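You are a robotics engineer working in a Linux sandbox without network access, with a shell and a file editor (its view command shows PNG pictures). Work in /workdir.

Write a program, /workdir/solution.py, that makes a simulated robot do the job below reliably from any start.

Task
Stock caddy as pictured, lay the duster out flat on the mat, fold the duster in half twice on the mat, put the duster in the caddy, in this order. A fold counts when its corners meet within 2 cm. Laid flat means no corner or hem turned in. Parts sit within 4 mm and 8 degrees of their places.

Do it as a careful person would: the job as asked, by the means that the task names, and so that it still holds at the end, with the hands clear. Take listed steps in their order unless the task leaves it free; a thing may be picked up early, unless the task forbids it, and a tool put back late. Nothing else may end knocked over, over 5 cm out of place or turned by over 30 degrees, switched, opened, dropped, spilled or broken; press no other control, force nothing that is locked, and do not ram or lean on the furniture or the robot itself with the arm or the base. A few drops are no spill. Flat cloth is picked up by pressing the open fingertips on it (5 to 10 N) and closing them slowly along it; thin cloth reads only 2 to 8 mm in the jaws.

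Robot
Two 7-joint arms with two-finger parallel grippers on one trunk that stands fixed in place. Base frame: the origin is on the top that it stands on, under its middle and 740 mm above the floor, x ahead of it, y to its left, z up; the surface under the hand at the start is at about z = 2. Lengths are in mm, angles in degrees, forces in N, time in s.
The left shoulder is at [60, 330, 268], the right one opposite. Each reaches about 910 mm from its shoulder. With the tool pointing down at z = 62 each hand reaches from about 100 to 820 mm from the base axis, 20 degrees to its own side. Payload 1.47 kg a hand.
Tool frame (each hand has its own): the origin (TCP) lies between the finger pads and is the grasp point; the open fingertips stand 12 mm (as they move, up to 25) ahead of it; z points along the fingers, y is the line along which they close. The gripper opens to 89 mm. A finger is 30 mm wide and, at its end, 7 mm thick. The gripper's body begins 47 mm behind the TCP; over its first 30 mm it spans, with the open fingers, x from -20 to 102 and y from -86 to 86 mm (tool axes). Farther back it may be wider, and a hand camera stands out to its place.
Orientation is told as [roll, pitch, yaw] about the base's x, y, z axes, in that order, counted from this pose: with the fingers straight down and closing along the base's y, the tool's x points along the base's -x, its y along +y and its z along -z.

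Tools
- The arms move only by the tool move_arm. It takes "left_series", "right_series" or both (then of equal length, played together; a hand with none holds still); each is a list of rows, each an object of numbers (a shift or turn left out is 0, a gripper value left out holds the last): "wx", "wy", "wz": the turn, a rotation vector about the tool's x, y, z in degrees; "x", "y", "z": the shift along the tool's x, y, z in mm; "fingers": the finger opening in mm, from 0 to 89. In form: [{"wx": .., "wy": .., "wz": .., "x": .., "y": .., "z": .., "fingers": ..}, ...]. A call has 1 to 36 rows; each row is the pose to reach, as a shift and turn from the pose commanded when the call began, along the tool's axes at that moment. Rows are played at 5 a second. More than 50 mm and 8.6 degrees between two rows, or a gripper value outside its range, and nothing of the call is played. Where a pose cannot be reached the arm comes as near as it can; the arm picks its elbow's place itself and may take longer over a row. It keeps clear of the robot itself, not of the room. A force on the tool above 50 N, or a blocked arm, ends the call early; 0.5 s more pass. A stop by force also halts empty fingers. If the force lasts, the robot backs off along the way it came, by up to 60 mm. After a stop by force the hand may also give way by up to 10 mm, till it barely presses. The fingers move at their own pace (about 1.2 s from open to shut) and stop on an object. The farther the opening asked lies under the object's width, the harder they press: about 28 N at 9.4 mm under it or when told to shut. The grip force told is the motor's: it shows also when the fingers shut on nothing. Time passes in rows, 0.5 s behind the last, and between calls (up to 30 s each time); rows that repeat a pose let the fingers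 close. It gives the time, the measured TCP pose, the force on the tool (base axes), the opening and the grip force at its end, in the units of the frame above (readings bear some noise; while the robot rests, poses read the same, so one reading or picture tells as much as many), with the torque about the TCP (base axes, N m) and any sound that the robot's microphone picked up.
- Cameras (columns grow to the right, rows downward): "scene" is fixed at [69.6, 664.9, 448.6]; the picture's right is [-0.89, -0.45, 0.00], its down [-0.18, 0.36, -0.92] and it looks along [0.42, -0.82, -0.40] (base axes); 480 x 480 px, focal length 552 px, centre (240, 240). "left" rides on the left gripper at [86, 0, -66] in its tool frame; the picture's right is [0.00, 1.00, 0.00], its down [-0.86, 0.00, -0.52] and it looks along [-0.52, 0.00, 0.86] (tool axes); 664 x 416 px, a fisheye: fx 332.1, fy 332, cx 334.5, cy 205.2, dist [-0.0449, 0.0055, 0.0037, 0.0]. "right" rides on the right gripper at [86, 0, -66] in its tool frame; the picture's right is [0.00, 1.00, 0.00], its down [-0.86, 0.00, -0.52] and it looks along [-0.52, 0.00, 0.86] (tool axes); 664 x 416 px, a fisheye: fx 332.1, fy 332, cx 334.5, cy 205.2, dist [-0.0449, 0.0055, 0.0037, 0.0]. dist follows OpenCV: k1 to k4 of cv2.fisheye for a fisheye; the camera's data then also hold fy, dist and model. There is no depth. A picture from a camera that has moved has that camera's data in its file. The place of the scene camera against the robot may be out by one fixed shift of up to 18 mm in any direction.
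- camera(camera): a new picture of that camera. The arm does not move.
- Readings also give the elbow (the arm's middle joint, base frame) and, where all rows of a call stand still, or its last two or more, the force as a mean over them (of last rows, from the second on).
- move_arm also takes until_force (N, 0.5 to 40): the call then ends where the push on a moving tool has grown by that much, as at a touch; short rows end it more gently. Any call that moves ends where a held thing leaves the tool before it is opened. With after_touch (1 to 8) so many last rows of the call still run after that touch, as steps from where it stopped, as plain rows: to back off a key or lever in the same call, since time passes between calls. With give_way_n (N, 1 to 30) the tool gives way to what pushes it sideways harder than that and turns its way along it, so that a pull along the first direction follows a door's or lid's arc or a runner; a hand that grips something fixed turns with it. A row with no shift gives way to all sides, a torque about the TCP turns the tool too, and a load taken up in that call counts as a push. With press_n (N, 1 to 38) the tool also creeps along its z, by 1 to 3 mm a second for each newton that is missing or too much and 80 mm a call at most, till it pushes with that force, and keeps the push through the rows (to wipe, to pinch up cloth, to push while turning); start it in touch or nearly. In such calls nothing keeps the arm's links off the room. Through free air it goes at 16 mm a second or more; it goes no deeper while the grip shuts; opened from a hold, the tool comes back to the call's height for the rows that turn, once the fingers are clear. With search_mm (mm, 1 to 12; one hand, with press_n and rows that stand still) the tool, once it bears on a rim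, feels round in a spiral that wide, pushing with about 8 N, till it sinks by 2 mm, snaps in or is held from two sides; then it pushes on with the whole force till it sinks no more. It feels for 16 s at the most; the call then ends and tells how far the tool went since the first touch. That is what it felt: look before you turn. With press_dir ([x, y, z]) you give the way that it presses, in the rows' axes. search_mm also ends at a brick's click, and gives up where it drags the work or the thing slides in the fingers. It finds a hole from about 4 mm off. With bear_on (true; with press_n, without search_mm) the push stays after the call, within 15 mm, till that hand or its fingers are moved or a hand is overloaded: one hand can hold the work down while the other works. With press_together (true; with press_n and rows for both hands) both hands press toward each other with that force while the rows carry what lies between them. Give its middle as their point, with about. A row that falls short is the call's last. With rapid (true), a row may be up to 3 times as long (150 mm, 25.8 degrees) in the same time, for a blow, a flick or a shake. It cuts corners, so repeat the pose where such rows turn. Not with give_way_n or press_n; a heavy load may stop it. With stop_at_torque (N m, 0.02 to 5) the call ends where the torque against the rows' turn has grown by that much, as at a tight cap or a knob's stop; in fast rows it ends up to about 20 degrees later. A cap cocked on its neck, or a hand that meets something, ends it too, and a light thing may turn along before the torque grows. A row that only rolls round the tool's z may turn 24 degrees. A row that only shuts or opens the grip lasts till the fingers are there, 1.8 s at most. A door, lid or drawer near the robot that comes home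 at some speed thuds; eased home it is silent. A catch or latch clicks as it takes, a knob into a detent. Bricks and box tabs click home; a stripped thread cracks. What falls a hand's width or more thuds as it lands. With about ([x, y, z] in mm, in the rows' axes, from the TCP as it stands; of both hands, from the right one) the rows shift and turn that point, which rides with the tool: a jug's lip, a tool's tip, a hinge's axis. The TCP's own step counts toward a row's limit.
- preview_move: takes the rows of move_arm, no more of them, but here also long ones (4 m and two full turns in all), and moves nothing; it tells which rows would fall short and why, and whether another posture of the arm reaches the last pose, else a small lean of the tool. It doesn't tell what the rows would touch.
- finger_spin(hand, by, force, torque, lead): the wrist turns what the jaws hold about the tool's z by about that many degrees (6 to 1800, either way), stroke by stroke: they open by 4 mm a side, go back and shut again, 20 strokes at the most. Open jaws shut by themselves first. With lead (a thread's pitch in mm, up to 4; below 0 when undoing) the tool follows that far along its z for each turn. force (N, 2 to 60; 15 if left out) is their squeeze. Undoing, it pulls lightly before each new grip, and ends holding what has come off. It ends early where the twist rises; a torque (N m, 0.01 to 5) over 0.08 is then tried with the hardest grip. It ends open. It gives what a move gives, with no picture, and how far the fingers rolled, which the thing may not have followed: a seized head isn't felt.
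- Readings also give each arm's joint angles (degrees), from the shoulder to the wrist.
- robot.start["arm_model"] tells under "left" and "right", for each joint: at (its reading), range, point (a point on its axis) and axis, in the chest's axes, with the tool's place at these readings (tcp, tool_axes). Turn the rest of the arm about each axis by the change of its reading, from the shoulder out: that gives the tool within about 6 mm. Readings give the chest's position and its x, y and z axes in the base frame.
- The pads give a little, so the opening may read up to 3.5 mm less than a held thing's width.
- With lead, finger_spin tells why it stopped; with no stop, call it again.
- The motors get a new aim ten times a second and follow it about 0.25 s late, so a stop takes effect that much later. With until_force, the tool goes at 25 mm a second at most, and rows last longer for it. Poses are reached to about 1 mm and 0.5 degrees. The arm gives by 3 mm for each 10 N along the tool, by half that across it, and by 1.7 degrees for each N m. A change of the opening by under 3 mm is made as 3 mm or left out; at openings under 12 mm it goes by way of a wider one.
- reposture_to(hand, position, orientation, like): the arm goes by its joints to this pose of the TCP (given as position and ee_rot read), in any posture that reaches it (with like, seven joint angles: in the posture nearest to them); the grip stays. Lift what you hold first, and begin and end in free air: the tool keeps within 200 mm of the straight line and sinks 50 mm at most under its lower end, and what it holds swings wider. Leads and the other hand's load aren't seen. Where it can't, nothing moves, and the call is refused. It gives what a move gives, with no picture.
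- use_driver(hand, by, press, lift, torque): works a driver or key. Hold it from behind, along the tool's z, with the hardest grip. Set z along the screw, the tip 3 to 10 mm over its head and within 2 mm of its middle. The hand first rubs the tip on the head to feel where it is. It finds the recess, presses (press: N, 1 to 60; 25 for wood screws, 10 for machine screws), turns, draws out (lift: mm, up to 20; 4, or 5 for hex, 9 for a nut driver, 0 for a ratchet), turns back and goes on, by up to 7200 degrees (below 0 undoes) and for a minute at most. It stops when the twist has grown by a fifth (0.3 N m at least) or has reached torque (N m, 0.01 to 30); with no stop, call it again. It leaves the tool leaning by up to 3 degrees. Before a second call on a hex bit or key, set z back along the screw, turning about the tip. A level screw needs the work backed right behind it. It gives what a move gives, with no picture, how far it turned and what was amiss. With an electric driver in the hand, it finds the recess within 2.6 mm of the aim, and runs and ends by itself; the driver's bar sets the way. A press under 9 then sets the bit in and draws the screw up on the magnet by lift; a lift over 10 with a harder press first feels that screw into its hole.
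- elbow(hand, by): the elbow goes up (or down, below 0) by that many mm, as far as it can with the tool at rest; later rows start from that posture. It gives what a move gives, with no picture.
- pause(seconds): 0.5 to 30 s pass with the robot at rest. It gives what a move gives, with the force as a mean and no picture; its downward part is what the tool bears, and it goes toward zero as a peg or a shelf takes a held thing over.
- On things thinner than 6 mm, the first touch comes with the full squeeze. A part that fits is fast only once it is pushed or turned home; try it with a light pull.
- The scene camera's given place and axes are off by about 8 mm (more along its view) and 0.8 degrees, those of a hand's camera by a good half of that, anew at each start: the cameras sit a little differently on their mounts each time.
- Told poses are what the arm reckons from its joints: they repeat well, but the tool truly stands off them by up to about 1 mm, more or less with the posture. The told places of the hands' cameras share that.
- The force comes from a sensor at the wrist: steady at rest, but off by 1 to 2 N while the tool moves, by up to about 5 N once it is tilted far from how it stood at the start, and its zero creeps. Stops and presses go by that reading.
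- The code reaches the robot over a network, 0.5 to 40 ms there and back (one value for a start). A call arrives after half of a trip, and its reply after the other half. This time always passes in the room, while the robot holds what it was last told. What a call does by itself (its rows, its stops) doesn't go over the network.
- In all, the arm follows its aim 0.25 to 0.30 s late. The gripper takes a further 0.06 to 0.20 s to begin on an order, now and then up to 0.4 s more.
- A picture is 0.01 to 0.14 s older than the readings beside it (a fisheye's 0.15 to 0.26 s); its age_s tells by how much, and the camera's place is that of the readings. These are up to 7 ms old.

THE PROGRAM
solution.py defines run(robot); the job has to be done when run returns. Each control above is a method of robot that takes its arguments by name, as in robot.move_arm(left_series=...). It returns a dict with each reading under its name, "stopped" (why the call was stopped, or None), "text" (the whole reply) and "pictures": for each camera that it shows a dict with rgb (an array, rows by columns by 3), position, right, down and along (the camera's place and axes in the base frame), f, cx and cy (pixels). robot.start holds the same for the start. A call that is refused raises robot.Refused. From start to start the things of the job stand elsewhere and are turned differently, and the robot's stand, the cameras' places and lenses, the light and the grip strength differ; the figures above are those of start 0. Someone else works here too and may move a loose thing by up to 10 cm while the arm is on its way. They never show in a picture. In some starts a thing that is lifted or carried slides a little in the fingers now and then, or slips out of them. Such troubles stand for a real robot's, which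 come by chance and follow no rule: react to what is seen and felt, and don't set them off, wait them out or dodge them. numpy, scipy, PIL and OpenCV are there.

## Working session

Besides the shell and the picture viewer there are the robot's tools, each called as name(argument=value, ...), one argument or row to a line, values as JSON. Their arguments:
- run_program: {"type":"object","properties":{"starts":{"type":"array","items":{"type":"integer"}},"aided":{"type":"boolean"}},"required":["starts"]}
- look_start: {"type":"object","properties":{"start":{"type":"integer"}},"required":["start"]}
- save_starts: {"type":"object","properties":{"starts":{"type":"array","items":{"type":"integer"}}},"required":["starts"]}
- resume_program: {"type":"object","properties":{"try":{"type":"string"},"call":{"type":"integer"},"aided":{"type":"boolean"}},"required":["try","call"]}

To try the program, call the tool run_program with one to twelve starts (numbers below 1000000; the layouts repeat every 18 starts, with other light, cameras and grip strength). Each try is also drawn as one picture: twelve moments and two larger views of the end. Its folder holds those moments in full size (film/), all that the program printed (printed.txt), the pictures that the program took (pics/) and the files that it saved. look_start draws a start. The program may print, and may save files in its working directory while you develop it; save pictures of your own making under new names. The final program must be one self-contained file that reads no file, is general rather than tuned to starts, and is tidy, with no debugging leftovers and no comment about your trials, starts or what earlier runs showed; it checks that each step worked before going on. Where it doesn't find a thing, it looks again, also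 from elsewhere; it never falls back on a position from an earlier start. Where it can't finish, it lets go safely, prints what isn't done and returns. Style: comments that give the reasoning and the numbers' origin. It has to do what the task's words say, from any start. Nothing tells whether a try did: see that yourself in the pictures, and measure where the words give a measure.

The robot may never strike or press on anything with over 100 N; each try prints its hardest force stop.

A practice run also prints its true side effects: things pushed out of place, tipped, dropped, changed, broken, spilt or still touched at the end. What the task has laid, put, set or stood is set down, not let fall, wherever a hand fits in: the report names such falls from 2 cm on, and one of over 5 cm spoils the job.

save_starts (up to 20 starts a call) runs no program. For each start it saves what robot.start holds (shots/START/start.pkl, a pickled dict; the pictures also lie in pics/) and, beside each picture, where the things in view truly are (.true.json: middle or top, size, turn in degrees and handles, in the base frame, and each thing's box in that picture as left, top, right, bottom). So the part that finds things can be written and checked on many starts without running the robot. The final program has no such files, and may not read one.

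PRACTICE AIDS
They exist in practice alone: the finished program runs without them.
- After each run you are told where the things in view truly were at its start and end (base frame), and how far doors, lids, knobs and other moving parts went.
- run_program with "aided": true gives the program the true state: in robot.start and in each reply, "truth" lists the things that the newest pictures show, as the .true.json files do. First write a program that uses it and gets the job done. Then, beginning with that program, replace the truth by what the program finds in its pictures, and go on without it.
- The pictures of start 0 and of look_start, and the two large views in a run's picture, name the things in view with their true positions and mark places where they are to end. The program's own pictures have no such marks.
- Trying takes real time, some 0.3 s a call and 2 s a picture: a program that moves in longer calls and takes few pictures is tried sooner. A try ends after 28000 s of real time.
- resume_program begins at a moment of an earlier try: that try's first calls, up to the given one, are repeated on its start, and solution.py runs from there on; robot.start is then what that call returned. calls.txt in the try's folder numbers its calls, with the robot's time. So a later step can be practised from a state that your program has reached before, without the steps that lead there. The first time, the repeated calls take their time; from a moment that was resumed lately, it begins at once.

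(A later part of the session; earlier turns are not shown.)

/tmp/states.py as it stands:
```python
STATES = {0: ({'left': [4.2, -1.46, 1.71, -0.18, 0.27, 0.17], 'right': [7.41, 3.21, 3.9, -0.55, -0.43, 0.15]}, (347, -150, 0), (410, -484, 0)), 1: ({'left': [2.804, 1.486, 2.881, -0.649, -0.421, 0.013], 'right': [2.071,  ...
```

```bash
cd /workdir; cat dev/p7_sheet.py dev/p8_hands.py
```

```text
# ---------------------------------------------------------------------------------------------
# Seeing the duster
# ---------------------------------------------------------------------------------------------

SIDE = 280.0     # the duster is square; measured lying flat
CLOTH_Z = 3.0    # the height of its outline where it lies flat

# A corner of the outline: its two hems leave it `ahead` (counterclockwise) and `behind`, the cloth ends
# `blunt` mm short of where they meet, and `flaw` is small where it looks like one of the cloth's own.
Corner = namedtuple("Corner", "point index ahead behind blunt flaw")


def duster_mask(view):
    return view.colour((36, 60), sat=(0.42, 1.0), val=(0.08, 9.0))


def find_duster(view):
    """The middle of the largest yellow patch on the table, or None."""
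    found = patches(TABLE.draw(view, duster_mask(view), 15.0) > 0.5, 4000 / TABLE.cell ** 2)
    return TABLE.points[found[0]].mean(0) if found else None


class Sheet:
    """The duster as a view from above shows it: its outline, its corners and where it lies smooth."""

    def __init__(self, view, middle, z=CLOTH_Z):
        self.view = view
        self.grid = grid = Grid(middle - 300, middle + 300, 1.0)
        rgb = grid.draw(view, view.rgb, z)
        near = ndimage.binary_dilation(patches(grid.draw(view, duster_mask(view), z) > 0.5, 1)[0], iterations=4)
        # Red less blue, as a share of both, is 0.5 on the cloth in light and shade, and 0 on the table.
        yellow = ndimage.gaussian_filter((rgb[..., 0] - rgb[..., 2]) / (rgb[..., 0] + rgb[..., 2] + 0.02), 0.8)
        self.mask = ndimage.binary_fill_holes(patches(near & (yellow > 0.45 * np.median(yellow[near])), 1)[0])
        self.share = float(self.mask.sum()) / SIDE ** 2
        self.middle = grid.points[self.mask].mean(0)
        self.long_axis = np.linalg.eigh(np.cov(grid.points[self.mask].T))[1][:, 1]
        self.outline = self.evenly(grid.outline(self.mask))
        outward = -leftward(self.along(np.arange(len(self.outline)), 4))
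        self.whole = view.sees(at_height(self.outline + 6 * outward, z)).mean() > 0.98
        # Folds and loose layers show as steps in brightness; the weave averages out over 2 mm.
        inside = ndimage.binary_erosion(self.mask, iterations=3).astype(np.float32)
        light = np.log(rgb[..., 0] + 0.02)
        light = ndimage.gaussian_filter(light * inside, 2.0) / (ndimage.gaussian_filter(inside, 2.0) + 1e-6)
        self.relief = np.hypot(*np.gradient(light)) * inside
        self.corners = self.find_corners()

    @staticmethod
    def evenly(points):
        """A closed outline, smoothed, counterclockwise and with a point every mm."""
        points = ndimage.gaussian_filter1d(points, 1.2, axis=0, mode="wrap")
        if np.sum(leftward(points) * np.roll(points, -1, 0)) < 0:
            points = points[::-1]
        points = np.vstack([points, points[:1]])
        way = np.concatenate([[0], np.cumsum(np.linalg.norm(np.diff(points, axis=0), axis=1))])
        return np.column_stack([np.interp(np.arange(0, way[-1], 1.0), way, points[:, k]) for k in range(2)])

    def at(self, index):
        return self.outline[np.asarray(index, int) % len(self.outline)]

    def along(self, index, span=8):
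        return unit(self.at(np.add(index, span)) - self.at(np.subtract(index, span)))

    def bends(self, span):
        """By how much the outline turns left at each of its points, from `span` before it to `span` after."""
        index = np.arange(len(self.outline))
        before, after = self.along(index - span, span - 1), self.along(index + span, span - 1)
        bend = np.degrees(np.arctan2(np.sum(leftward(before) * after, 1), np.sum(before * after, 1)))
        return ndimage.gaussian_filter1d(bend, span / 3.5, mode="wrap")

    def line(self, first, last):
        """The line through a stretch of outline: a point, the direction and how far the stretch strays."""
        points = self.at(np.arange(min(first, last), max(first, last)))
        middle = points.mean(0)
        direction = np.linalg.svd(points - middle, full_matrices=False)[2][0]
        direction *= np.sign(direction @ (self.at(last) - self.at(first)))
        return middle, direction, float(np.std((points - middle) @ leftward(direction)))

    def find_corners(self):
        """The outline's convex bends, best first: sharp ones, and at a coarser scale those with a curled tip."""
        found = []
        for span, near, far, tip, penalty in ((7, 5, 32, 2.0, 0.0), (24, 24, 70, 17.0, 0.8)):
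            bend = self.bends(span)
            for k in np.flatnonzero((bend > 45) & (bend == ndimage.maximum_filter1d(bend, 4 * span, mode="wrap"))):
                (a, u, stray_a), (b, v, stray_b) = self.line(k + near, k + far), self.line(k - near, k - far)
                angle = np.degrees(np.arccos(np.clip(u @ v, -1, 1)))
                if 40 < angle < 135:
                    point = a + u * np.linalg.solve(np.column_stack([u, -v]), b - a)[0]
                    blunt = np.linalg.norm(self.at(np.arange(k - near - 3, k + near + 4)) - point, axis=1).min()
                    flaw = abs(angle - 90) / 12 + max(blunt - tip, 0) / 1.5 + max(stray_a, stray_b) + penalty
                    found.append(Corner(point, int(k), u, v, float(blunt), float(flaw)))
        corners = []
        for corner in sorted(found, key=lambda corner: corner.flaw):
            if all(dist(corner.point, better.point) > 28 for better in corners):
                corners.append(corner)
        return corners

    def hem_length(self, corner, way):
        """How far the hem runs from a corner, ahead (way 1) or behind (-1), till it bends into a fold."""
        steps = np.arange(28 + int(corner.blunt), int(SIDE))
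        index = (corner.index + way * steps) % len(self.outline)
        straight = self.along(index) @ (way * (corner.ahead if way > 0 else corner.behind)) > np.cos(np.radians(40))
        smooth = np.abs(self.bends(9)[index]) < 27
        return float(steps[np.argmin(np.append((straight & smooth)[:-1], False))])

    def roughness(self, point, radius=20.0):
        """The steepest shading round a point, leaving out the worst specks."""
        near = np.linalg.norm(self.grid.points - point, axis=-1) < radius
        return float(np.percentile(self.relief[near], 96))


# ---------------------------------------------------------------------------------------------
# Handling the duster
# ---------------------------------------------------------------------------------------------

PINCH = 30.0        # the opening from which a pleat is pinched up beside a hem
PINCH_FORCE = 8.0   # within the 5 to 10 N advised
INSET = 22.0        # this far inside a hem, both open fingertips stand on the cloth
CLEAR_Z = 110.0     # an empty hand passes over the duster at this height
HANDS_APART = 235.0  # upright hands this far apart have room for their wrists


def tips_at(point, z, yaw, lean=(0.0, 0.0)):
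    """The pose that has the shut fingertips at height z over a point."""
    pose = Pose(at_height(point, z), yaw, lean)
    return pose.moved(-tip_reach(0) * pose.axes[:, 2])


def touching(point, yaw, lean=(0.0, 0.0)):
    """The pose that has the fingertips on the cloth; leaning, they stand on one end of their 30 mm edge."""
    pose = tips_at(point, CLOTH_Z, yaw, lean)
    return pose.moved(15 * pose.axes[:, 0] * np.clip(10 * pose.axes[2, 0], -1, 1))


class ClothHands:
    """The moves that all work on the duster is made of. A station is a pose for each hand that takes part."""

    def __init__(self, bench):
        self.bench, self.arms = bench, bench.arms

    def leeway(self, stations, opening=PINCH):
        """How far a series of stations stays from the arms' limits, the furniture and the other arm."""
        arms, margins = self.arms, []
        for station in stations:
            margins.append(arms.gap(**{h: station.get(h, self.bench.parking(h)) for h in HANDS}))
            for hand, pose in station.items():
                margins += [arms.ease(hand, pose), self.bench.room(hand_points(pose, opening)),
                            WRIST_RANGE - abs(pose.yaw - arms.mid_yaw(hand, pose.position))]
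        return min(margins)

    def viewpoint(self, hand, eye):
        """The pose for a view from `eye`, or from near it, that is clear of all else and needs least turning."""
        options = []
        for aside in ((0, 0, 0), (70, 0, 0), (70, -70, 0), (70, 70, 0), (140, 0, 0), (140, -100, 0)):
            for yaw in range(0, 360, 15):
                # With this tilt what lies under the camera shows above the picture's middle, clear of the fingers.
                tilt = 23.0 + np.degrees(bearing(yaw) @ aside[:2] / eye[2])
                pose = self.arms.unwound(hand, camera_pose(eye + aside, yaw, tilt))
                options.append((abs(pose.yaw - self.arms.aim[hand].yaw) + 3 * np.linalg.norm(aside)
                                + 30 * max(30 - self.leeway([{hand: pose}], OPEN), 0), pose))
        return min(options, key=lambda option: option[0])[1]

    def look(self, middle, height=430.0, z=CLOTH_Z):
        """The duster, seen from straight above."""
        for _ in range(3):
            hand = "left" if middle[1] > -260 and self.arms.radius("left", middle) > 260 else "right"
            self.bench.park(other(hand))
            self.bench.move(hand, self.viewpoint(hand, at_height(middle, height)), CLEAR_Z, fingers=OPEN)
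            view = self.bench.look(hand)
            found = find_duster(view)
            if found is None:
                raise Trouble("the duster is not in view")
            if dist(found, middle[:2]) < 100:
                break
            middle = found
        sheet = Sheet(view, found, z)
        pw(self.arms,'LOOK %.2f'%sheet.share)  #DBG
        log('   ',[(c.point.astype(int).tolist(),round(c.flaw,1),int(c.blunt),int(sheet.hem_length(c,1)),int(sheet.hem_length(c,-1))) for c in sheet.corners if c.flaw<5])  #DBG
        return sheet

    def approach(self, station, opening):
        """Bring the hands down until their fingertips touch the cloth; gives the torques felt before that."""
        arms = self.arms
        # The hand that is farther from its goal may be in the other's way, so it clears out first.
        for hand in HANDS:
            if hand not in station or arms.gap(**{other(hand): station.get(other(hand), arms.aim[other(hand)])}) < 60:
                self.bench.park(hand)
                break
        for hand in sorted(station, key=lambda h: -arms.gap(**{h: station[h]})):
            self.bench.move(hand, station[hand].at_z(CLEAR_Z), CLEAR_Z, fingers=opening)
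            arms.square_up(hand)
        arms.go_both({h: [pose.moved(UP * 45)] for h, pose in station.items()})
        arms.call("pause", seconds=0.5)
        idle = {h: arms.torque(h) for h in station}
        for hand, pose in station.items():
            arms.follow({hand: [pose.moved(UP * -8)]}, step=5.0, until_force=2.5)
        return idle

    def pinch(self, station, opening=PINCH):
        """Press the open fingertips on the cloth and close them along it; true if all hands hold some."""
        arms = self.arms
        self.level(self.approach(station, opening), opening)
        # The tiny shifts make these timed rows, of 3 mm each, where plain ones would close at full speed.
        closing = [*np.arange(opening - 3, 11, -3.0), 6.0, 0.0, 0.0, 0.0]
        arms.press({h: [{"fingers": float(f), "z": 0.01 * k} for k, f in enumerate(closing)] for h in station},
                   PINCH_FORCE)
        pw(arms,'pinched')  #DBG
        # Friction under the fingertips can stall them short of the pleat; they shut once the push is off.
        arms.follow({h: [arms.aim[h].moved(UP * z) for z in (2, 4, 5, 5, 5)] for h in station}, fingers=0)
        pw(arms,'eased')  #DBG
        return all(self.holds(hand) for hand in station)

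    def level(self, idle, opening):
        """Tilt the pressing hands till both fingertips bear: a third of a degree lifts one of them off."""
        arms = self.arms
        tilts = dict.fromkeys(idle, 0.0)
        for _ in range(5):
            arms.press({h: [{"wx": tilt}] * 3 for h, tilt in tilts.items()}, PINCH_FORCE)
            # The load's lever, as a share of the way from the middle to a fingertip.
            uneven = {h: (arms.torque(h) - idle[h]) @ arms.aim[h].axes[:, 0] * 1000 / PINCH_FORCE / (opening / 2 + 3)
                      for h in idle}
            log('level',{h:(round(u,2),arms.force(h)[2],arms.pose(h).position[2]) for h,u in uneven.items()})  #DBG
            tilts = {h: float(0.4 * share) if abs(share) > 0.45 else 0.0 for h, share in uneven.items()}
            if not any(tilts.values()):
                break

    def holds(self, hand):
        return self.arms.opening(hand) > 0.9

    def carry(self, stations, step=28.0):
        self.arms.go_both({h: [station[h] for station in stations] for h in stations[0]}, step=step)
        if not all(self.holds(hand) for hand in stations[0]):
            raise Trouble("the duster slipped out")

    def rise(self, hands):
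        self.arms.go_both({h: [self.arms.aim[h].at_z(max(CLEAR_Z, self.arms.aim[h].position[2]))] for h in hands})

    def release(self, hands, opening=40.0):
        """Open the fingers lightly pressed on the cloth, which spreads the pleat out again."""
        self.arms.press(dict.fromkeys(hands, [{"fingers": f} for f in (0.0, opening)]), 3.0)
        pw(self.arms,'released')  #DBG
        self.rise(hands)

    def tauten(self, most):
        """Draw the hands apart, by `most` at most, until the cloth between them is just taut; gives by how much."""
        arms = self.arms
        before = arms.aim["left"].position - arms.aim["right"].position
        along = at_height(unit(before[:2]), 0.0)
        arms.follow({h: [arms.aim[h].moved(side * most / 2 * along)] for h, side in zip(HANDS, (1, -1))},
                    step=2.5, until_force=2.0)
        gained = (arms.aim["left"].position - arms.aim["right"].position - before) @ along
        log('taut %.0f + %.0f of %.0f'%(before@along,gained,most),arms.force('left'),arms.force('right'),bool(arms.stopped))  #DBG
        return gained - (4.0 if arms.stopped else 0.0)
```

```bash
cd /workdir; cat dev/p9_lay.py dev/dbg.py dev/d1.py dev/d2.py
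```

```text
# ---------------------------------------------------------------------------------------------
# Laying the duster out
# ---------------------------------------------------------------------------------------------

TRAIL_LEAN = 20.0   # the fingers point back along cloth that they draw, so it isn't kinked at their tips
FAR_HEM = 160.0     # where the far hem is laid, from the mat's middle: 13 mm short of its edge

# A place to pinch beside a hem, with the heading in which that hem runs counterclockwise.
Hold = namedtuple("Hold", "point heading")


def corner_hold(corner, way):
    return Hold(corner.point + INSET * (corner.ahead + corner.behind),
                heading(corner.ahead if way > 0 else -corner.behind))


class Spreader(ClothHands):
    """Opens the heap and lays the duster flat on the mat.

    Hung from one corner and drawn along the table, it shows the opposite corner with part of its hems.
    Hung from two places on such a hem and drawn over the mat, it opens.
    """

    heaped = True

    def trail_plans(self, sheet):
        """Ways to hang the duster by a corner and draw it away from the robot, beside the leaflet."""
        back = lean_toward((-1, 0), TRAIL_LEAN)
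        for corner in sheet.corners[:6]:
            tip, inward = sheet.at(corner.index), heading(corner.ahead + corner.behind)
            if self.heaped:
                # In a heap no corner looks clean; what sticks out farthest is most likely one.
                merit = dist(tip, sheet.middle) / 8 - corner.flaw / 2 - corner.blunt / 8
            else:
                # Hung from its side, a long shape loses its lengthwise folds.
                hems = sheet.hem_length(corner, 1) + sheet.hem_length(corner, -1)
                across = abs(unit(tip - sheet.middle) @ leftward(sheet.long_axis))
                merit = min(hems, 300) / 150 + 3 * across - corner.flaw - corner.blunt / 16
            point = tip + (1.4 * INSET - min(corner.blunt, 12) * (corner.flaw < 3)) * bearing(inward)
            for hand, quarter, lean, far, aside in product(HANDS, range(45, 360, 90), (0, 14, -14), (560, 510), (0, 50)):
                grip = self.arms.unwound(hand, touching(point, inward + quarter, lean_toward(bearing(inward + quarter), lean)))
                lane = max(self.bench.mat.y + LEAFLET_SIDES[1] + 60, 70) + aside
                yaw = wrap(180 + quarter, self.arms.mid_yaw(hand, np.array([350, lane])))
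                stations = [grip, grip.at_z(150), tips_at((180, lane), 375, yaw, back),
                            tips_at((190, lane), 330, yaw, back), tips_at((far - 70, lane), 35, yaw, back / 2),
                            tips_at((far, lane), 8, yaw)]
                yield (merit + far / 100 - aside / 100 - abs(lean) / 20 - abs(yaw - grip.yaw) / 300,
                       [{hand: pose} for pose in stations])

    def trail(self, sheet):
        stations = self.best(self.trail_plans(sheet))
        if not self.pinch(stations[0]):
            raise Trouble("the fingers came up empty")
        self.carry(stations[1:3])
        self.heaped = False
        self.arms.call("pause", seconds=0.5)
        pw(self.arms,'hanging')  #DBG
        self.carry(stations[3:])
        self.release(stations[0])
        return np.mean([pose.position[:2] for station in stations[2::3] for pose in station.values()], axis=0)

    def best(self, plans):
        """The plan of most merit among those that the arms have room for."""
        merit, stations = -np.inf, None
        for promise, plan in sorted(plans, key=lambda plan: -plan[0]):
            if promise > merit and (room := self.leeway(plan)) > 0 and promise - max(15 - room, 0) / 5 > merit:
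                merit, stations = promise - max(15 - room, 0) / 5, plan
        if not stations:
            raise Trouble("no hand can get at the duster")
        log('plan %.1f room %.0f'%(merit,self.leeway(stations)),[{h:(p.position.astype(int).tolist(),int(p.yaw)) for h,p in st.items()} for st in (stations[0],stations[-1])])  #DBG
        return stations

    def hem_holds(self, sheet):
        """Pairs of holds on one hem, for the right hand and the left, each with its merit."""
        for corner, way in product((c for c in sheet.corners if c.flaw < 2.2), (1, -1)):
            length = sheet.hem_length(corner, way)
            index = corner.index + way * (length - 15)
            far = Hold(sheet.at(index) + INSET * leftward(sheet.along(index - way * 10, 15)),
                       heading(sheet.along(index - way * 10, 15)))
            for partner in sheet.corners:
                if (partner.flaw < 4.5 and SIDE - 45 < dist(partner.point, corner.point) < SIDE + 20
                        and dist(partner.point, sheet.at(index)) < 80):
                    far, length = corner_hold(partner, -way), SIDE
            if length > 135 and sheet.share > 0.5:
                yield length / 25 - corner.flaw, (corner_hold(corner, way), far)[::way]

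    def hem_lay(self, holds, yaws, span, y):
        """The stations that hang the duster from a hem and lay it down away from the robot."""
        splay = np.degrees(np.arcsin(max(HANDS_APART - span, 0) / 2 / WRIST_BEHIND))
        end = self.bench.mat.x + FAR_HEM - INSET
        stations = []
        # The cloth hangs 258 mm under the pleat, and comes down as fast as the hands go forward.
        for x, z, lean in ((-262, 280, 1), (-262, 255, 1), (-30, 22, 1), (0, 8, 0)):
            stations.append({h: tips_at((end + x, y + side * span / 2), z, yaws[h] + wrap(90 - hold.heading),
                                        lean_toward((0, -side), splay) + lean_toward((-1, 0), lean * TRAIL_LEAN))
                             for h, side, hold in zip(HANDS, (1, -1), holds[::-1])})
        return stations

    def hem_plans(self, sheet):
        for merit, holds in self.hem_holds(sheet):
            span = dist(holds[0].point, holds[1].point)
            splay = np.degrees(np.arcsin(max(HANDS_APART - span, 0) / 2 / WRIST_BEHIND))
            for turns, aside in product(product((0, 180), repeat=2), range(20, 200, 30)):
                grips = {h: self.arms.unwound(h, touching(hold.point, hold.heading + half,
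                                                          lean_toward(-side * bearing(hold.heading), splay)))
                         for h, side, hold, half in zip(HANDS, (1, -1), holds[::-1], turns)}
                lay = self.hem_lay(holds, {h: grip.yaw for h, grip in grips.items()}, span, self.bench.mat.y + aside)
                yield merit - aside / 40, [grips, {h: grip.at_z(170) for h, grip in grips.items()}, *lay]

    def lay(self, stations):
        if not self.pinch(stations[0]):
            raise Trouble("the fingers came up empty")
        self.carry(stations[1:3])
        span = dist(*(pose.position for pose in stations[2].values()))
        gain = self.tauten(min(40.0, max(SIDE - 2 * INSET + 12 - span, 4.0)))
        pw(self.arms,'hanging'); self.arms.call('camera',camera='scene')  #DBG
        self.carry([{h: station[h].moved([0, side * gain / 2, 0]) for h, side in zip(HANDS, (1, -1))}
                    for station in stations[3:]])
        pw(self.arms,'laid')  #DBG
        self.release(HANDS)
        return np.mean([pose.position[:2] for station in stations[2::3] for pose in station.values()], axis=0)

    def open_up(self, sheet):
        """One step toward a flat duster; gives about where it then lies."""
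        try:
            stations = self.best(self.hem_plans(sheet))
        except Trouble:
            stations = None
        return self.lay(stations) if stations else self.trail(sheet)


import json, time, pickle
T0=time.time()
def log(*a):
    with open('log.txt','a') as f: print('[%4.0f]'%(time.time()-T0),*a,file=f)
def truth(arms,n):
    r=None
    for t in arms.reading.get('truth',[]):
        if t['name']==n: r=t
    return r
def show(arms,h,tag=''):
    L=arms.reading; log(tag,'t=%.1f'%L['t'],h,L[h+'_position'],L[h+'_ee_rot'],'F',L[h+'_force'],'open',L[h+'_opening'],L[h+'_finger_force'],'q',[int(v) for v in L[h+'_joint angles']],arms.stopped or '')
def dus(arms,tag=''):
    d=truth(arms,'duster')
    if d: log(tag,'t=%.0f'%arms.reading['t'],'own',[[int(v) for v in c] for c in d['own_corners']],'open',d['lies_open'],'top',d['top_z'],{k:v for k,v in d.items() if k not in('name','own_corners','corners','lies_open','top_z','box','centre')} or '')
np.set_printoptions(precision=2,suppress=True,linewidth=250,legacy='1.25')
def resumed(robot,start):
    if 'arm_model' not in robot.start:
        robot.start['arm_model']={'left':{'point':[[60,330,0]]},'right':{'point':[[60,-330,0]]}}
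    b=Bench(robot); m,mat,caddy=STATES[start]
    for h in HANDS: b.mounts[h][:]=m[h]
    b.mat=Frame(*mat); b.caddy=Frame(*caddy)
    return b
def own(arms): return np.array(truth(arms,'duster')['own_corners'])
def pw(a,tag):
    d=truth(a,'duster')
    if not d: return log(tag,'t %.0f'%a.reading['t'],'open',a.opening('left'),a.opening('right'))
    o=own(a); log(tag,'t %.0f'%a.reading['t'],str(o.astype(int).tolist()).replace(' ',''),'AB %.0f DC %.0f AD %.0f BC %.0f AC %.0f BD %.0f'%tuple(dist(o[i],o[j]) for i,j in ((0,3),(1,2),(0,1),(3,2),(0,2),(3,1))),'top %d'%d['top_z'],d['lies_open'],'open',a.opening('left'),a.opening('right'))
def logitem(arms,item,s):
    t=truth(arms,item.name)
    if s.score>0.3 and t:
        e=(s.foot+s.axis*item.height/2-t['centre'])[:2]
        if s.score<0.5 or s.axis[2]<.5 or np.abs(e).max()>2.5: log('  see',item.name,'%.2f'%s.score,e.round(1),'LYING' if s.axis[2]<.5 else '')
    elif s.score>0.3: log('  see',item.name,'%.2f'%s.score,s.foot.round(),'LYING' if s.axis[2]<.5 else '')
def run(robot):
    import traceback
    try: drive(robot)
    except Exception: log('CRASH',traceback.format_exc()[-900:])
def drive(robot):
    st={210:1,195:9}.get(int(robot.start['t']),0)
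    b=resumed(robot,st); a=b.arms; f=Spreader(b)
    mid={0:(184,205),1:(224,112),9:(98,125)}[st]
    for k in range(3):
        s=f.look(np.array(mid,float),430 if k else 330)
        if s.share>0.85: return
        mid=f.open_up(s)
    f.look(mid)
def drive(robot):
    b=Bench(robot); a=b.arms
    views=b.survey(); log('t',b.arms.reading['t'],b.mat,b.caddy)
    pickle.dump((b.mounts,tuple(b.mat),tuple(b.caddy)),open('state.pkl','wb'))
    mid=find_duster(views[0])
    Stocker(b,views).stock()
    log('STOCKED',a.reading['t']); f=Spreader(b)
    for k in range(3):
        s=f.look(np.array(mid,float),430 if k else 330)
        if s.share>0.85: return
        try: mid=f.open_up(s)
        except Trouble as why: log('TROUBLE',why); a.set_fingers(HANDS,40); f.rise(HANDS)
    f.look(mid)
```

```bash
cd /workdir; cat dev/p5_bench.py dev/p2_view.py; sed -n 1,40p dev/p3_fix.py
```

```text
# ---------------------------------------------------------------------------------------------
# The workbench: looking round, and keeping clear of what stands there
# ---------------------------------------------------------------------------------------------

# The leaflet stands behind the mat and the wall behind that; figures in the mat's frame, measured
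# in pictures. The leaflet's width allows for its standing 60 mm to either side.
LEAFLET_FOOT, LEAFLET_LEAN, LEAFLET_TOP = 192.0, 0.5, 270.0
LEAFLET_SIDES = (-275.0, 220.0)
WALL = 390.0
MAST_RADIUS, ARM_RADIUS = 85.0, 100.0  # with the distance that the robot keeps from itself
NEAREST, FARTHEST = 185.0, 700.0       # the reach from an arm's base with the fingers down
TRAVEL_Z = 300.0                       # a TCP this high has the whole hand above the leaflet


def hand_points(pose, opening):
    """Points on the outside of a hand: fingers, linkage, body, camera and wrist."""
    tip, half = tip_reach(opening), opening / 2
    slabs = [((-15, 0, 15), half, tip), ((-15, 0, 15), half + 8, tip), ((-15, 0, 15), half + 14, tip - 18),
             ((-18, 0, 18), half + 28, tip - 38), ((-20, 20), half + 42, -47), ((-42, 42), 55, -77),
             ((70, 102), 25, -47), ((115,), 25, -90), ((-45, 45), 35, -200)]
    local = np.array([[x, side * y, z] for xs, y, z in slabs for x in xs for side in (-1, 1)])
    return pose.position + local @ pose.axes.T


def room_from(points, item, foot, axis):
    """How far points are from an item, taken as a cylinder."""
    along = (points - foot) @ axis
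    aside = np.linalg.norm(points - foot - along[:, None] * axis, axis=1) - item.width / 2
    return float(np.max([aside, along - item.height, -along], axis=0).min())


class Bench:
    """What the robot knows of its workbench, and its means of looking at it."""

    def __init__(self, robot):
        self.arms = Arms(robot)
        self.mounts = {h: np.zeros(6) for h in HANDS}
        self.mat = self.caddy = None

    def look(self, *hands):
        """New views. A picture is up to 0.26 s older than its pose, so the arms come to rest first."""
        self.arms.call("pause", seconds=0.5)
        views = [View(self.arms.robot.camera(camera=h)["pictures"][h], self.mounts[h], self.arms.opening(h))
                 for h in hands]
        return views[0] if len(views) == 1 else views

    def room(self, points):
        """How far points are from the wall, the leaflet, the mast and the arms' columns."""
        x, y = self.mat.local(points).T
        z = points[:, 2]
        leaflet = np.max([0.9 * (LEAFLET_FOOT + LEAFLET_LEAN * z - x), z - LEAFLET_TOP,
                          LEAFLET_SIDES[0] - y, y - LEAFLET_SIDES[1]], axis=0)
        columns = [np.linalg.norm(points[:, :2] - base, axis=1) - ARM_RADIUS for base in self.arms.base.values()]
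        return float(np.min([WALL - x, leaflet, np.linalg.norm(points[:, :2], axis=1) - MAST_RADIUS, *columns]))

    def transit_height(self, hand, goal, least=160.0):
        """The lowest height from which the hand's way to a goal passes the leaflet."""
        now, goal = self.arms.aim[hand], self.arms.unwound(hand, goal)
        for height in np.arange(least, TRAVEL_Z + 30, 20.0):
            way = [now.toward(goal, share).at_z(height) for share in np.linspace(0, 1, 15)]
            room = [self.room(hand_points(pose, OPEN)) for pose in way]
            if min(room) >= min(20.0, room[0], room[-1]):
                return height
        return TRAVEL_Z + 30

    def travel(self, hand, goal, height, **options):
        """Up to a height, across, and down to the goal; the way across bends round the arm's base."""
        arms = self.arms
        for last_try in (False, True):
            now = arms.aim[hand]
            start, end = (pose.at_z(max(height, pose.position[2])) for pose in (now, arms.unwound(hand, goal)))
            half = start.toward(end, 0.5)
            short = min(280.0, max(arms.radius(hand, pose.position) for pose in (start, end))) - arms.radius(hand, half.position)
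            half = half.moved(at_height(max(short, 0.0) * unit(half.position[:2] - arms.base[hand]), 0.0))
            if arms.follow({hand: [start, half, end, goal]}, **options):
                return
            if arms.stopped or last_try:
                raise Trouble(f"the {hand} hand did not arrive: {arms.stopped or 'out of reach'}")
            show(arms,hand,'SHORT of %s'%(goal,))  #DBG
            arms.square_up(hand, tolerance=5.0)

    def move(self, hand, goal, least=160.0, **options):
        self.travel(hand, goal, self.transit_height(hand, goal, least), **options)

    def parking(self, hand):
        """A pose out of the other hand's way."""
        side = 1 if hand == "left" else -1
        return Pose([360.0, 480.0 * side, TRAVEL_Z + 30], 150.0 * side)

    def park(self, hand):
        goal = self.parking(hand)
        if dist(self.arms.aim[hand].position, goal.position) > 10:
            self.travel(hand, goal._replace(yaw=self.arms.aim[hand].yaw) if self.arms.wrist(
                hand, goal.position, self.arms.aim[hand].yaw) < 140 else goal, 200.0)

    def relocate_caddy(self):
        """Find the caddy again by its outline, from above; it may have been moved, but hardly turned round."""
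        for yaw, aside in ((-270, (0, 0)), (-180, (40, 100)), (-90, (40, -100))):
            eye = at_height(self.caddy.world(np.add(CADDY_MIDDLE, aside)), 400.0)
            goal = camera_pose(eye, yaw, 15.0)
            outward = unit(goal.position[:2] - self.arms.base["right"])
            goal = goal.moved(at_height(outward * max(260 - self.arms.radius("right", goal.position), 0), 0.0))
            self.move("right", goal, TRAVEL_Z)
            view = self.look("right")
            caddy = caddy_by_outline(view, self.caddy)
            log('relocate',caddy and np.array(caddy)-self.caddy)  #DBG
            if caddy:
                self.caddy = caddy
                return view
        raise Trouble("the caddy was not found again")

    def survey(self):
        """Find the mat and the caddy and calibrate both cameras; gives the left camera's views."""
        arms = self.arms
        arms.go_both({h: [arms.aim[h].at_z(max(arms.aim[h].position[2], TRAVEL_Z + 30))] for h in HANDS}, fingers=OPEN)
        mat = caddy = None
        for place, yaw in (((380, -310, 520), -90), ((380, -400, 500), -100), ((420, -220, 520), -120)):
            arms.go_both({"left": [camera_pose((400, 150, 480), 90)], "right": [camera_pose(place, yaw)]})
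            left, right = ([view] for view in self.look(*HANDS))
            mat, caddy = mat or find_mat(right[0]), caddy or find_caddy(right[0])
            if mat and caddy:
                break
        else:
            raise Trouble("the mat and the caddy were not found")
        # Different yaws, heights and tilts separate the mount's six figures from one another.
        for yaw, tilt, height, aside in ((180, 20, 300, (60, 230)), (270, 8, 360, (20, 330)), (270, 25, 250, (0, 200))):
            holes = at_height(caddy.world((0, 0)), height - 30)
            over_holes = camera_pose(holes + at_height(bearing(-yaw) * (tilt - CAMERA_TILT) * 3, 0.0), -yaw, tilt)
            arms.go_both({"left": [camera_pose(at_height(mat.world(aside), height + 50), yaw, tilt)],
                          "right": [over_holes]})
            for views, view in zip((left, right), self.look(*HANDS)):
                views.append(view)
        self.mat, self.caddy = calibrate(self.mounts["right"], mat, right, caddy, right[1:])
        calibrate(self.mounts["left"], self.mat, left, self.caddy)  # by the mat alone
        return left


# ---------------------------------------------------------------------------------------------
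# Pictures
# ---------------------------------------------------------------------------------------------

class View:
    """A picture from a hand's fisheye camera.

    `mount` is how that camera sits off its told place: a shift and a turn in its own axes.
    The array is shared by all views of the hand, so a calibration corrects earlier views too.
    """

    def __init__(self, picture, mount, opening=OPEN):
        self.data = picture
        self.mount = mount
        self.told_axes = Rotation.from_matrix(
            np.column_stack([picture[k] for k in ("right", "down", "along")])).as_matrix()
        self.rgb = self.balanced(picture["rgb"])
        self.hue, self.sat, self.val = cv2.split(
            cv2.cvtColor(cv2.GaussianBlur(self.rgb, (0, 0), 0.8), cv2.COLOR_RGB2HSV))
        self.usable = self.usable_pixels(opening)

    @staticmethod
    def balanced(rgb):
        """Take out cast and exposure: the table, the largest pale area, becomes a grey of 0.7."""
        rgb = rgb.astype(np.float32)
        sample = cv2.blur(rgb, (5, 5))[::4, ::4].reshape(-1, 3)
        sample = sample[sample.max(1) > 0.55 * np.percentile(sample.max(1), 95)]
        spread = np.ptp(sample, axis=1) / sample.max(1)
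        pale = sample[spread <= max(0.22, np.percentile(spread, 5))]
        spread = np.ptp(pale, axis=1) / pale.max(1)
        return rgb * (0.7 / np.median(pale[spread <= np.percentile(spread, 60)], axis=0)).astype(np.float32)

    def usable_pixels(self, opening):
        """All but the dark rim of the lens and the hand's own fingers."""
        rows, columns = self.val.shape
        v, u = np.mgrid[:rows, :columns]
        usable = (np.hypot(u - self.data["cx"], v - self.data["cy"]) < 1.02 * self.data["f"]).astype(np.uint8)
        to_camera = turn([0.0, CAMERA_TILT, 0.0]).T @ turn([0.0, 0.0, 90.0])
        for side in (-1, 1):
            # The finger, and behind it its linkage, as boxes 3 mm larger than life.
            tip = tip_reach(opening)
            for out, front, back in ((13, tip + 3, tip - 45), (45, tip - 32, -60)):
                box = np.array([[x, side * (opening / 2 + y), z] for x in (-18, 0, 18)
                                for y in (-4, out) for z in (front, back)])
                outline = self.pixels((box - CAMERA_AT) @ to_camera - self.mount[:3])
                cv2.fillConvexPoly(usable, cv2.convexHull(outline.astype(np.int32)), 0)
        usable[-12:] = 0
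        return usable > 0

    @property
    def axes(self):
        return self.told_axes @ turn(self.mount[3:])

    @property
    def position(self):
        return self.data["position"] + self.told_axes @ self.mount[:3]

    def bend(self, angle):
        """OpenCV's fisheye model: the picture's radius, in focal lengths, for a ray's angle."""
        return angle * np.polyval([*self.data["dist"][::-1], 1.0], angle ** 2)

    def pixels(self, local):
        side = np.hypot(local[..., 0], local[..., 1]) + 1e-9
        scale = self.bend(np.minimum(np.arctan2(side, local[..., 2]), 1.5)) / side
        return (local[..., :2] * scale[..., None] * [self.data["f"], self.data["fy"]]
                + [self.data["cx"], self.data["cy"]])

    def project(self, points):
        return self.pixels((np.asarray(points, float) - self.position) @ self.axes)

    def rays(self, pixels):
        flat = (np.asarray(pixels, float) - [self.data["cx"], self.data["cy"]]) / [self.data["f"], self.data["fy"]]
        angles = np.linspace(0, 1.5, 600)
        angle = np.interp(np.linalg.norm(flat, axis=-1), self.bend(angles), angles)[..., None]
        return np.concatenate([unit(flat) * np.sin(angle), np.cos(angle)], -1) @ self.axes.T

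    def on_level(self, pixels, z):
        """Where the pixels' rays meet the level plane at height z."""
        rays, eye = self.rays(pixels), self.position
        return eye[:2] + rays[..., :2] * ((eye[2] - z) / np.maximum(-rays[..., 2], 1e-3))[..., None]

    def sample(self, image, points):
        """The image's values at points in space; 0 outside it."""
        pixels = self.project(points).astype(np.float32)
        grid = pixels.reshape(-1, pixels.shape[-2], 2)
        values = cv2.remap(np.asarray(image, np.float32), grid, None, cv2.INTER_LINEAR)
        return values.reshape(pixels.shape[:-1] + np.shape(image)[2:])

    def sees(self, points):
        return self.sample(self.usable, points) > 0.99

    def colour(self, hue, sat=(0.0, 1.0), val=(0.0, 9.0)):
        """The mask of the pixels within these ranges; a range of hues may run past 360."""
        return (((self.hue - hue[0]) % 360 <= hue[1] - hue[0]) & (self.sat >= sat[0]) & (self.sat <= sat[1])
                & (self.val >= val[0]) & (self.val <= val[1]) & self.usable)

    def edges(self, image, points, outward, reach):
        """Where `image` rises most steeply within `reach` of each point, going outward.

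        Gives those places, and the rise over two pixels there (0 where it can't be seen).
        """
        pixel = dist(self.position, points.mean(0)) / self.data["f"]
        steps = np.arange(-reach - 2 * pixel, reach + 2.1 * pixel, pixel / 2)
        lines = points[:, None] + steps[:, None] * outward[:, None]
        slope = 4 * ndimage.gaussian_filter1d(self.sample(image, lines), 2.0, axis=1, order=1, mode="nearest")
        best = 3 + slope[:, 3:-3].argmax(1)
        before, peak, after = (slope[np.arange(len(best)), best + k] for k in (-1, 0, 1))
        fine = np.clip(0.5 * (before - after) / np.minimum(before - 2 * peak + after, -1e-9), -1, 1)
        found = points + (steps[best] + fine * pixel / 2)[:, None] * outward
        return found, np.where(self.sees(lines).all(1) & (peak >= before) & (peak >= after), peak, 0.0)


class Grid:
    """A map of a level rectangle: rows run along x, columns along y."""

    def __init__(self, low, high, cell):
        self.low, self.cell = np.array(low, float), cell
        self.points = np.stack(np.meshgrid(*(np.arange(a, b, cell) for a, b in zip(low, high)), indexing="ij"), -1)

    def draw(self, view, image, z):
        return view.sample(image, at_height(self.points, z))

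    def place(self, cells):
        return self.low + self.cell * np.asarray(cells, float)

    def cells(self, points):
        return (np.asarray(points, float)[..., :2] - self.low) / self.cell

    def read(self, image, points):
        cells = np.moveaxis(self.cells(points), -1, 0)
        return ndimage.map_coordinates(np.asarray(image, np.float32), cells, order=1)

    def outline(self, mask):
        """The outline of the mask's largest patch, as points."""
        contours = cv2.findContours(mask.astype(np.uint8), cv2.RETR_EXTERNAL, cv2.CHAIN_APPROX_NONE)[0]
        return self.place(max(contours, key=cv2.contourArea)[:, 0, ::-1])


def patches(mask, least):
    """The mask's connected patches of at least so many cells, largest first."""
    labels, count = ndimage.label(mask)
    sizes = np.bincount(labels.ravel(), minlength=count + 1)[1:]
    return [labels == k + 1 for k in np.argsort(-sizes) if sizes[k] >= least]


class Frame(namedtuple("Frame", "x y angle")):
    """Where a thing lies on the table: its own x points away from the robot, its y to the left."""

    def world(self, local):
        local = np.asarray(local, float)
        along = bearing(self.angle)
        return np.array([self.x, self.y]) + local[..., :1] * along + local[..., 1:2] * leftward(along)

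    def local(self, points):
        offset = np.asarray(points, float)[..., :2] - [self.x, self.y]
        along = bearing(self.angle)
        return np.stack([offset @ along, offset @ leftward(along)], -1)


# ---------------------------------------------------------------------------------------------
# The mat, the caddy and the cameras' mounts
# ---------------------------------------------------------------------------------------------

TABLE = Grid((-100, -900), (900, 700), 3.0)
MAT_SIZE = np.array([346.0, 356.0])
MAT_Z = 2.0
# The caddy, about the middle of its row of holes. Its dimensions were measured in pictures.
CADDY_TOP = 30.0
CADDY_FLOOR = 4.0
HOLE_Y = np.array([90.0, 46.0, -3.0, -50.5, -91.0])
HOLE_RADIUS = np.array([16.75, 12.75, 21.75, 11.75, 14.75])
CADDY_SIZE, CADDY_MIDDLE = np.array([256.0, 226.0]), np.array([-97.0, 0.0])
TRAY_SIZE, TRAY_MIDDLE = np.array([188.0, 216.0]), np.array([-126.0, 0.0])


def mat_mask(view):
    return view.colour((190, 230), sat=(0.22, 0.75), val=(0.2, 1.1))


def caddy_mask(view):
    return view.colour((150, 195), sat=(0.18, 1.0), val=(0.03, 0.7))


def find_mat(view):
    """The mat as the large blue patch of the right size, or None."""
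    for patch in patches(TABLE.draw(view, mat_mask(view), MAT_Z) > 0.5, 0.6 * MAT_SIZE.prod() / TABLE.cell ** 2):
        patch = ndimage.binary_opening(patch, iterations=4)
        centre, size, angle = cv2.minAreaRect(TABLE.outline(patch).astype(np.float32))
        if np.abs(np.array(size) - MAT_SIZE.mean()).max() < 30:
            return Frame(*centre, wrap(angle, period=90))
    return None


def mat_rim(view, mat, reach):
    """Pixels on the mat's rim."""
    spread = np.linspace(-0.45, 0.45, 30)[:, None]
    sides = [np.array(s, float) for s in ((1, 0), (0, 1), (-1, 0), (0, -1))]
    local = np.vstack([(side / 2 + spread * leftward(side)) * MAT_SIZE for side in sides])
    outward = at_height(Frame(0, 0, mat.angle).world(np.repeat(sides, len(spread), 0)), 0.0)
```

```bash
cd /workdir; cat dev/t9.py dev/t5.py dev/t8.py dev/rep.sh dev/lib.py dev/mont.py dev/states.py; ls runs | tail -30
```

```text
# maps of the duster looks after stocking, one row a run
import sys; sys.path.insert(0,'dev')
from t5 import *
N=int(os.environ.get('N',4)); ims=[]
for R in sys.argv[1:]:
    row=[]
    for f in sorted(glob.glob(R+'/pics/*.png'))[::-1]:
        if 'scene' in f or len(row)>=N: continue
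        c=json.load(open(f[:-4]+'.json'))
        if c['along'][2]>-0.93: break
        try: row.append(draw(f,200)[0])
        except Exception: pass
    row=row[::-1]; ims+=row+[np.zeros((400,400,3),np.uint8)]*(N-len(row))
save('v/a.png',ims,N)
import sys; sys.path.insert(0,'dev')
from lib import *
import pickle
def mounts_of(png):
    st=png.split('/')[1].split('start')[1]
    fs=[png.split('/pics')[0]+'/state.pkl']+sorted(glob.glob(f'runs/*_start{st}/state.pkl'))[::-1]
    fs=[f for f in fs if os.path.exists(f)]
    return pickle.load(open(fs[0],'rb'))[0] if fs else MOUNTS
def draw(png,half=230,z=3):
    v=View(loadpic(png),mounts_of(png)['left' if 'left' in png else 'right'])
    m=find_duster(v); s=Sheet(v,m,z)
    g=Grid(m-half,m+half,1.0)
    im=u8(g.draw(v,v.rgb,z)).copy()
    rel=u8(np.repeat(s.grid.read(s.relief,g.points)[...,None],3,2)*25)
    P=lambda p:tuple(int(x) for x in g.cells(p)[::-1])
    for c in s.corners:
        cv2.circle(im,P(c.point),4,(255,0,0),1); cv2.putText(im,'%.1f/%d'%(c.flaw,c.blunt),P(c.point+[0,6]),0,.45,(0,0,0),1)
        if c.flaw<3:
            for w in (1,-1): cv2.circle(im,P(s.at(c.index+w*s.hem_length(c,w))),2,(0,0,255),-1)
    cv2.putText(im,png[5:].replace('/pics','').replace('_start','s')[:-4]+' %.2f %s (%d,%d)'%(s.share,s.whole,*m),(3,14),0,.45,(0,0,0),1)
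    return im,rel,s,P
if __name__=='__main__':
    ims=[draw(f if f.endswith('png') else 'runs/'+f+'.png',200)[0] for f in sys.argv[1:]]
    save('v/a.png',ims,min(4,len(ims)))
# offline planning on saved pictures
import sys; sys.path.insert(0,'dev')
from t5 import *
import time
class R:
    def __init__(s,st): s.start=pickle.load(open(f'shots/{st}/start.pkl','rb'))
MATS={0:(347,-150),1:(347,-250),9:(247,-200),8:(297,-250),2:(297,-200)}
for f in sys.argv[1:]:
    st=int(f.split('start')[1].split('/')[0]); b=Bench(R(st%18)); b.mat=Frame(*MATS[st],0)
    s=draw(f if f.endswith('png') else 'runs/'+f+'.png')[2]; sp=Spreader(b); sp.heaped=s.share<0.28
    for g in (sp.hem_plans,sp.trail_plans):
        t=time.time()
        try: sp.best(g(s))
        except Trouble as e: print(f,g.__name__,e)
        print('  %.1fs'%(time.time()-t))
#!/bin/sh
# a run: its log and a montage of its duster maps
cd /workdir; date; R=${1:-$(ls -d runs/* | tail -1)}; sed 's/stopped in row.*as was asked/STOP/; s/; the commanded pose.*//' $R/log.txt | grep -v "${2:-zzzz}" | cut -c1-230
rm -f v/a.png; python3 dev/t6.py $R
import glob,json,sys,os
_d=os.path.dirname(os.path.abspath(__file__))
for _f in sorted(glob.glob(_d+'/[pq][0-9]_*.py')): exec(compile(open(_f).read(),_f,'exec'))
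def loadpic(png):
    c=json.load(open(png[:-4]+'.json')); c['rgb']=cv2.imread(png)[:,:,::-1].copy()
    for k in('position','right','down','along'): c[k]=np.array(c[k],float)
    return c
def u8(im): return (np.clip(im,0,1)*255).astype(np.uint8)
def save(name,ims,nc=2):
    H=max(i.shape[0] for i in ims); W=max(i.shape[1] for i in ims)
    M=np.zeros((H*-(-len(ims)//nc),W*nc,3),np.uint8)
    for k,i in enumerate(ims): M[k//nc*H:k//nc*H+i.shape[0],k%nc*W:k%nc*W+i.shape[1]]=i
    cv2.imwrite(name,M[:,:,::-1])
np.set_printoptions(precision=2,suppress=True,linewidth=200)
def log(*a): print(*a)
MOUNTS={'left':np.array([4.2,-1.46,1.71,-.18,.27,.17]),'right':np.array([7.41,3.21,3.9,-.55,-.43,.15])}
def topdown(png,c,half=220,cell=0.8,z=3,mount=None):
    v=View(loadpic(png),MOUNTS['left' if 'left' in png else 'right'] if mount is None else mount)
    g=Grid(np.array(c[:2])-half,np.array(c[:2])+half,cell)
    return u8(g.draw(v,v.rgb,z)).copy(),g,v
import sys,cv2,numpy as np
# mont.py out rowwidth scale files... : packs pictures in rows
out=sys.argv[1]; nc=int(sys.argv[2]); sc=float(sys.argv[3]); fs=sys.argv[4:]
ims=[]
for f in fs:
    im=cv2.imread(f); im=cv2.resize(im,None,fx=sc,fy=sc,interpolation=cv2.INTER_AREA if sc<1 else cv2.INTER_CUBIC)
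    if 'runs' in f: cv2.putText(im,f.split('/')[-1][:-4],(3,14),0,.5,(0,0,255),1)
    ims.append(im)
rows=[ims[k:k+nc] for k in range(0,len(ims),nc)]
W=max(sum(i.shape[1] for i in r) for r in rows); M=np.zeros((sum(max(i.shape[0] for i in r) for r in rows),W,3),np.uint8); y=0
for r in rows:
    x=0
    for i in r: M[y:y+i.shape[0],x:x+i.shape[1]]=i; x+=i.shape[1]
    y+=max(i.shape[0] for i in r)
cv2.imwrite(out,M)
import glob,pickle
S={0:({'left':[4.2,-1.46,1.71,-.18,.27,.17],'right':[7.41,3.21,3.9,-.55,-.43,.15]},(347,-150,0),(410,-484,0))}
for f in sorted(glob.glob('/workdir/runs/*/state.pkl')):
    st=int(f.split('start')[1].split('/')[0])
    if st==0: continue
    m,a,c=pickle.load(open(f,'rb'))
    S[st]=({h:[round(float(x),3) for x in v] for h,v in m.items()},tuple(round(float(x),2) for x in a),tuple(round(float(x),2) for x in c))
print('STATES =',S)
026_start0
027_start0
028_start0
029_start0
030_start0
031_start0
032_start0
033_start0
034_start0
035_start0
036_start0
037_start0
038_start0
039_start0
040_start0
041_start0
042_start0
043_start0
044_start1
044_start9
045_start1
046_start9
047_start2
047_start4
047_start7
047_start8
048_start2
048_start4
048_start7
048_start8
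```

View /workdir/start0/pics/000_scene.png

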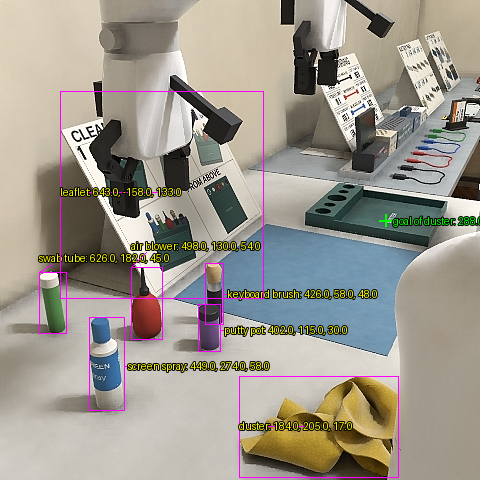

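```bash
cd /workdir; N=4 python3 dev/t9.py runs/048_start2 runs/048_start7 runs/048_start8 runs/045_start1; grep -h -A60 STOCKED runs/048_start7/log.txt | grep -v level | cut -c1-220 | head -40
```

```text
[ 367] STOCKED 196.6
[ 379] LOOK 0.22 t 204 [[342,182,5],[339,108,11],[184,137,2],[229,216,1]] AB 118 DC 158 AD 74 BC 91 AC 164 BD 154 top 63 0.23 open 88.4 46.4
[ 379]     [([226, 210], 2.4, 0, 64, 63), ([167, 65], 3.0, 15, 108, 83)]
[ 379] plan 14.1 room 20 [{'right': ([318, 157, 28], -6)}, {'right': ([560, 131, 33], -44)}]
[ 400] squared from [  35.   26.   30.  107.  -16.   52. -100.] in 1.3 t=218.1 right [318.2, 157.8, 109.8] [0.1, 0.1, -6.8] F [0.2, 0.1, 0.2] open 30.4 0.0 q [60, 23, 2, 106, -1, 50, -110] 
[ 533] pinched t 238 [[345,168,10],[344,135,22],[184,137,2],[221,219,1]] AB 134 DC 161 AD 35 BC 90 AC 164 BD 150 top 52 0.21 open 88.4 6.8
[ 545] eased t 239 [[343,167,10],[344,134,22],[184,137,2],[221,219,1]] AB 133 DC 161 AD 35 BC 90 AC 162 BD 151 top 52 0.21 open 88.4 4.4
[ 583] hanging t 244 [[207,124,372],[174,166,276],[188,134,160],[138,224,248]] AB 174 DC 121 AD 110 BC 135 AC 213 BD 74 top 415 0.12 open 88.4 4.0
[ 631] released t 250 [[594,117,16],[446,127,1],[330,153,1],[389,250,2]] AB 245 DC 119 AD 149 BC 114 AC 267 BD 136 top 53 0.36 open 88.4 40.0
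[ 647] LOOK 0.33 t 261 [[594,117,16],[446,127,1],[330,153,1],[389,250,2]] AB 245 DC 119 AD 149 BC 114 AC 267 BD 136 top 53 0.36 open 88.4 40.0
[ 647]     [([341, 74], 0.3, 1, 221, 64), ([389, 246], 0.4, 1, 92, 166), ([594, 118], 4.1, 0, 75, 36), ([332, 141], 4.9, 1, 65, 107)]
[ 647] plan 8.6 room 42 [{'left': ([398, 217, 28], 153)}, {'left': ([560, 181, 33], 45)}]
[ 695] pinched t 278 [[594,118,16],[446,129,1],[330,155,1],[386,239,1]] AB 241 DC 119 AD 149 BC 101 AC 267 BD 125 top 54 0.33 open 2.4 40.0
[ 701] eased t 280 [[595,119,16],[446,129,1],[330,155,1],[384,241,1]] AB 244 DC 119 AD 150 BC 102 AC 268 BD 128 top 53 0.33 open 2.4 40.0
[ 725] hanging t 285 [[237,99,190],[105,167,65],[212,195,148],[199,191,357]] AB 194 DC 138 AD 194 BC 209 AC 108 BD 308 top 390 0.15 open 2.4 40.0
[ 749] released t 292 [[425,108,3],[250,154,3],[423,153,1],[575,179,1]] AB 166 DC 173 AD 181 BC 154 AC 45 BD 326 top 44 0.45 open 39.6 40.0
[ 757] LOOK 0.42 t 297 [[425,108,3],[250,154,3],[423,153,1],[575,179,1]] AB 166 DC 173 AD 181 BC 154 AC 45 BD 326 top 44 0.45 open 88.8 40.0
[ 757]     [([587, 192], 0.6, 1, 99, 134), ([248, 152], 0.7, 2, 93, 121), ([384, 108], 1.2, 1, 29, 29)]
[ 757] plan 7.0 room 20 [{'right': ([407, 129, 28], -179)}, {'right': ([560, 131, 33], -44)}]
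[ 815] pinched t 320 [[423,105,6],[253,150,3],[424,152,1],[571,186,1]] AB 169 DC 171 AD 176 BC 151 AC 47 BD 320 top 32 0.44 open 88.8 3.2
[ 822] eased t 322 [[423,103,5],[253,150,3],[424,152,1],[567,188,1]] AB 167 DC 171 AD 176 BC 147 AC 49 BD 316 top 32 0.44 open 88.8 3.2
[ 844] hanging t 328 [[247,116,375],[208,136,131],[132,189,87],[170,159,232]] AB 168 DC 103 AD 248 BC 153 AC 319 BD 110 top 392 0.18 open 88.8 2.4
[ 869] released t 334 [[602,149,20],[393,116,1],[264,158,4],[425,194,19]] AB 183 DC 136 AD 212 BC 166 AC 338 BD 86 top 31 0.45 open 88.8 39.6
[ 881] LOOK 0.42 t 343 [[605,153,17],[393,116,1],[264,158,4],[425,193,19]] AB 184 DC 136 AD 216 BC 165 AC 341 BD 85 top 31 0.45 open 88.8 39.6
[ 881]     [([265, 156], 0.4, 1, 107, 148), ([599, 152], 1.7, 0, 40, 28), ([600, 114], 1.9, 2, 30, 181), ([319, 56], 3.2, 0, 68, 105), ([397, 50], 3.4, 0, 31, 69)]
```

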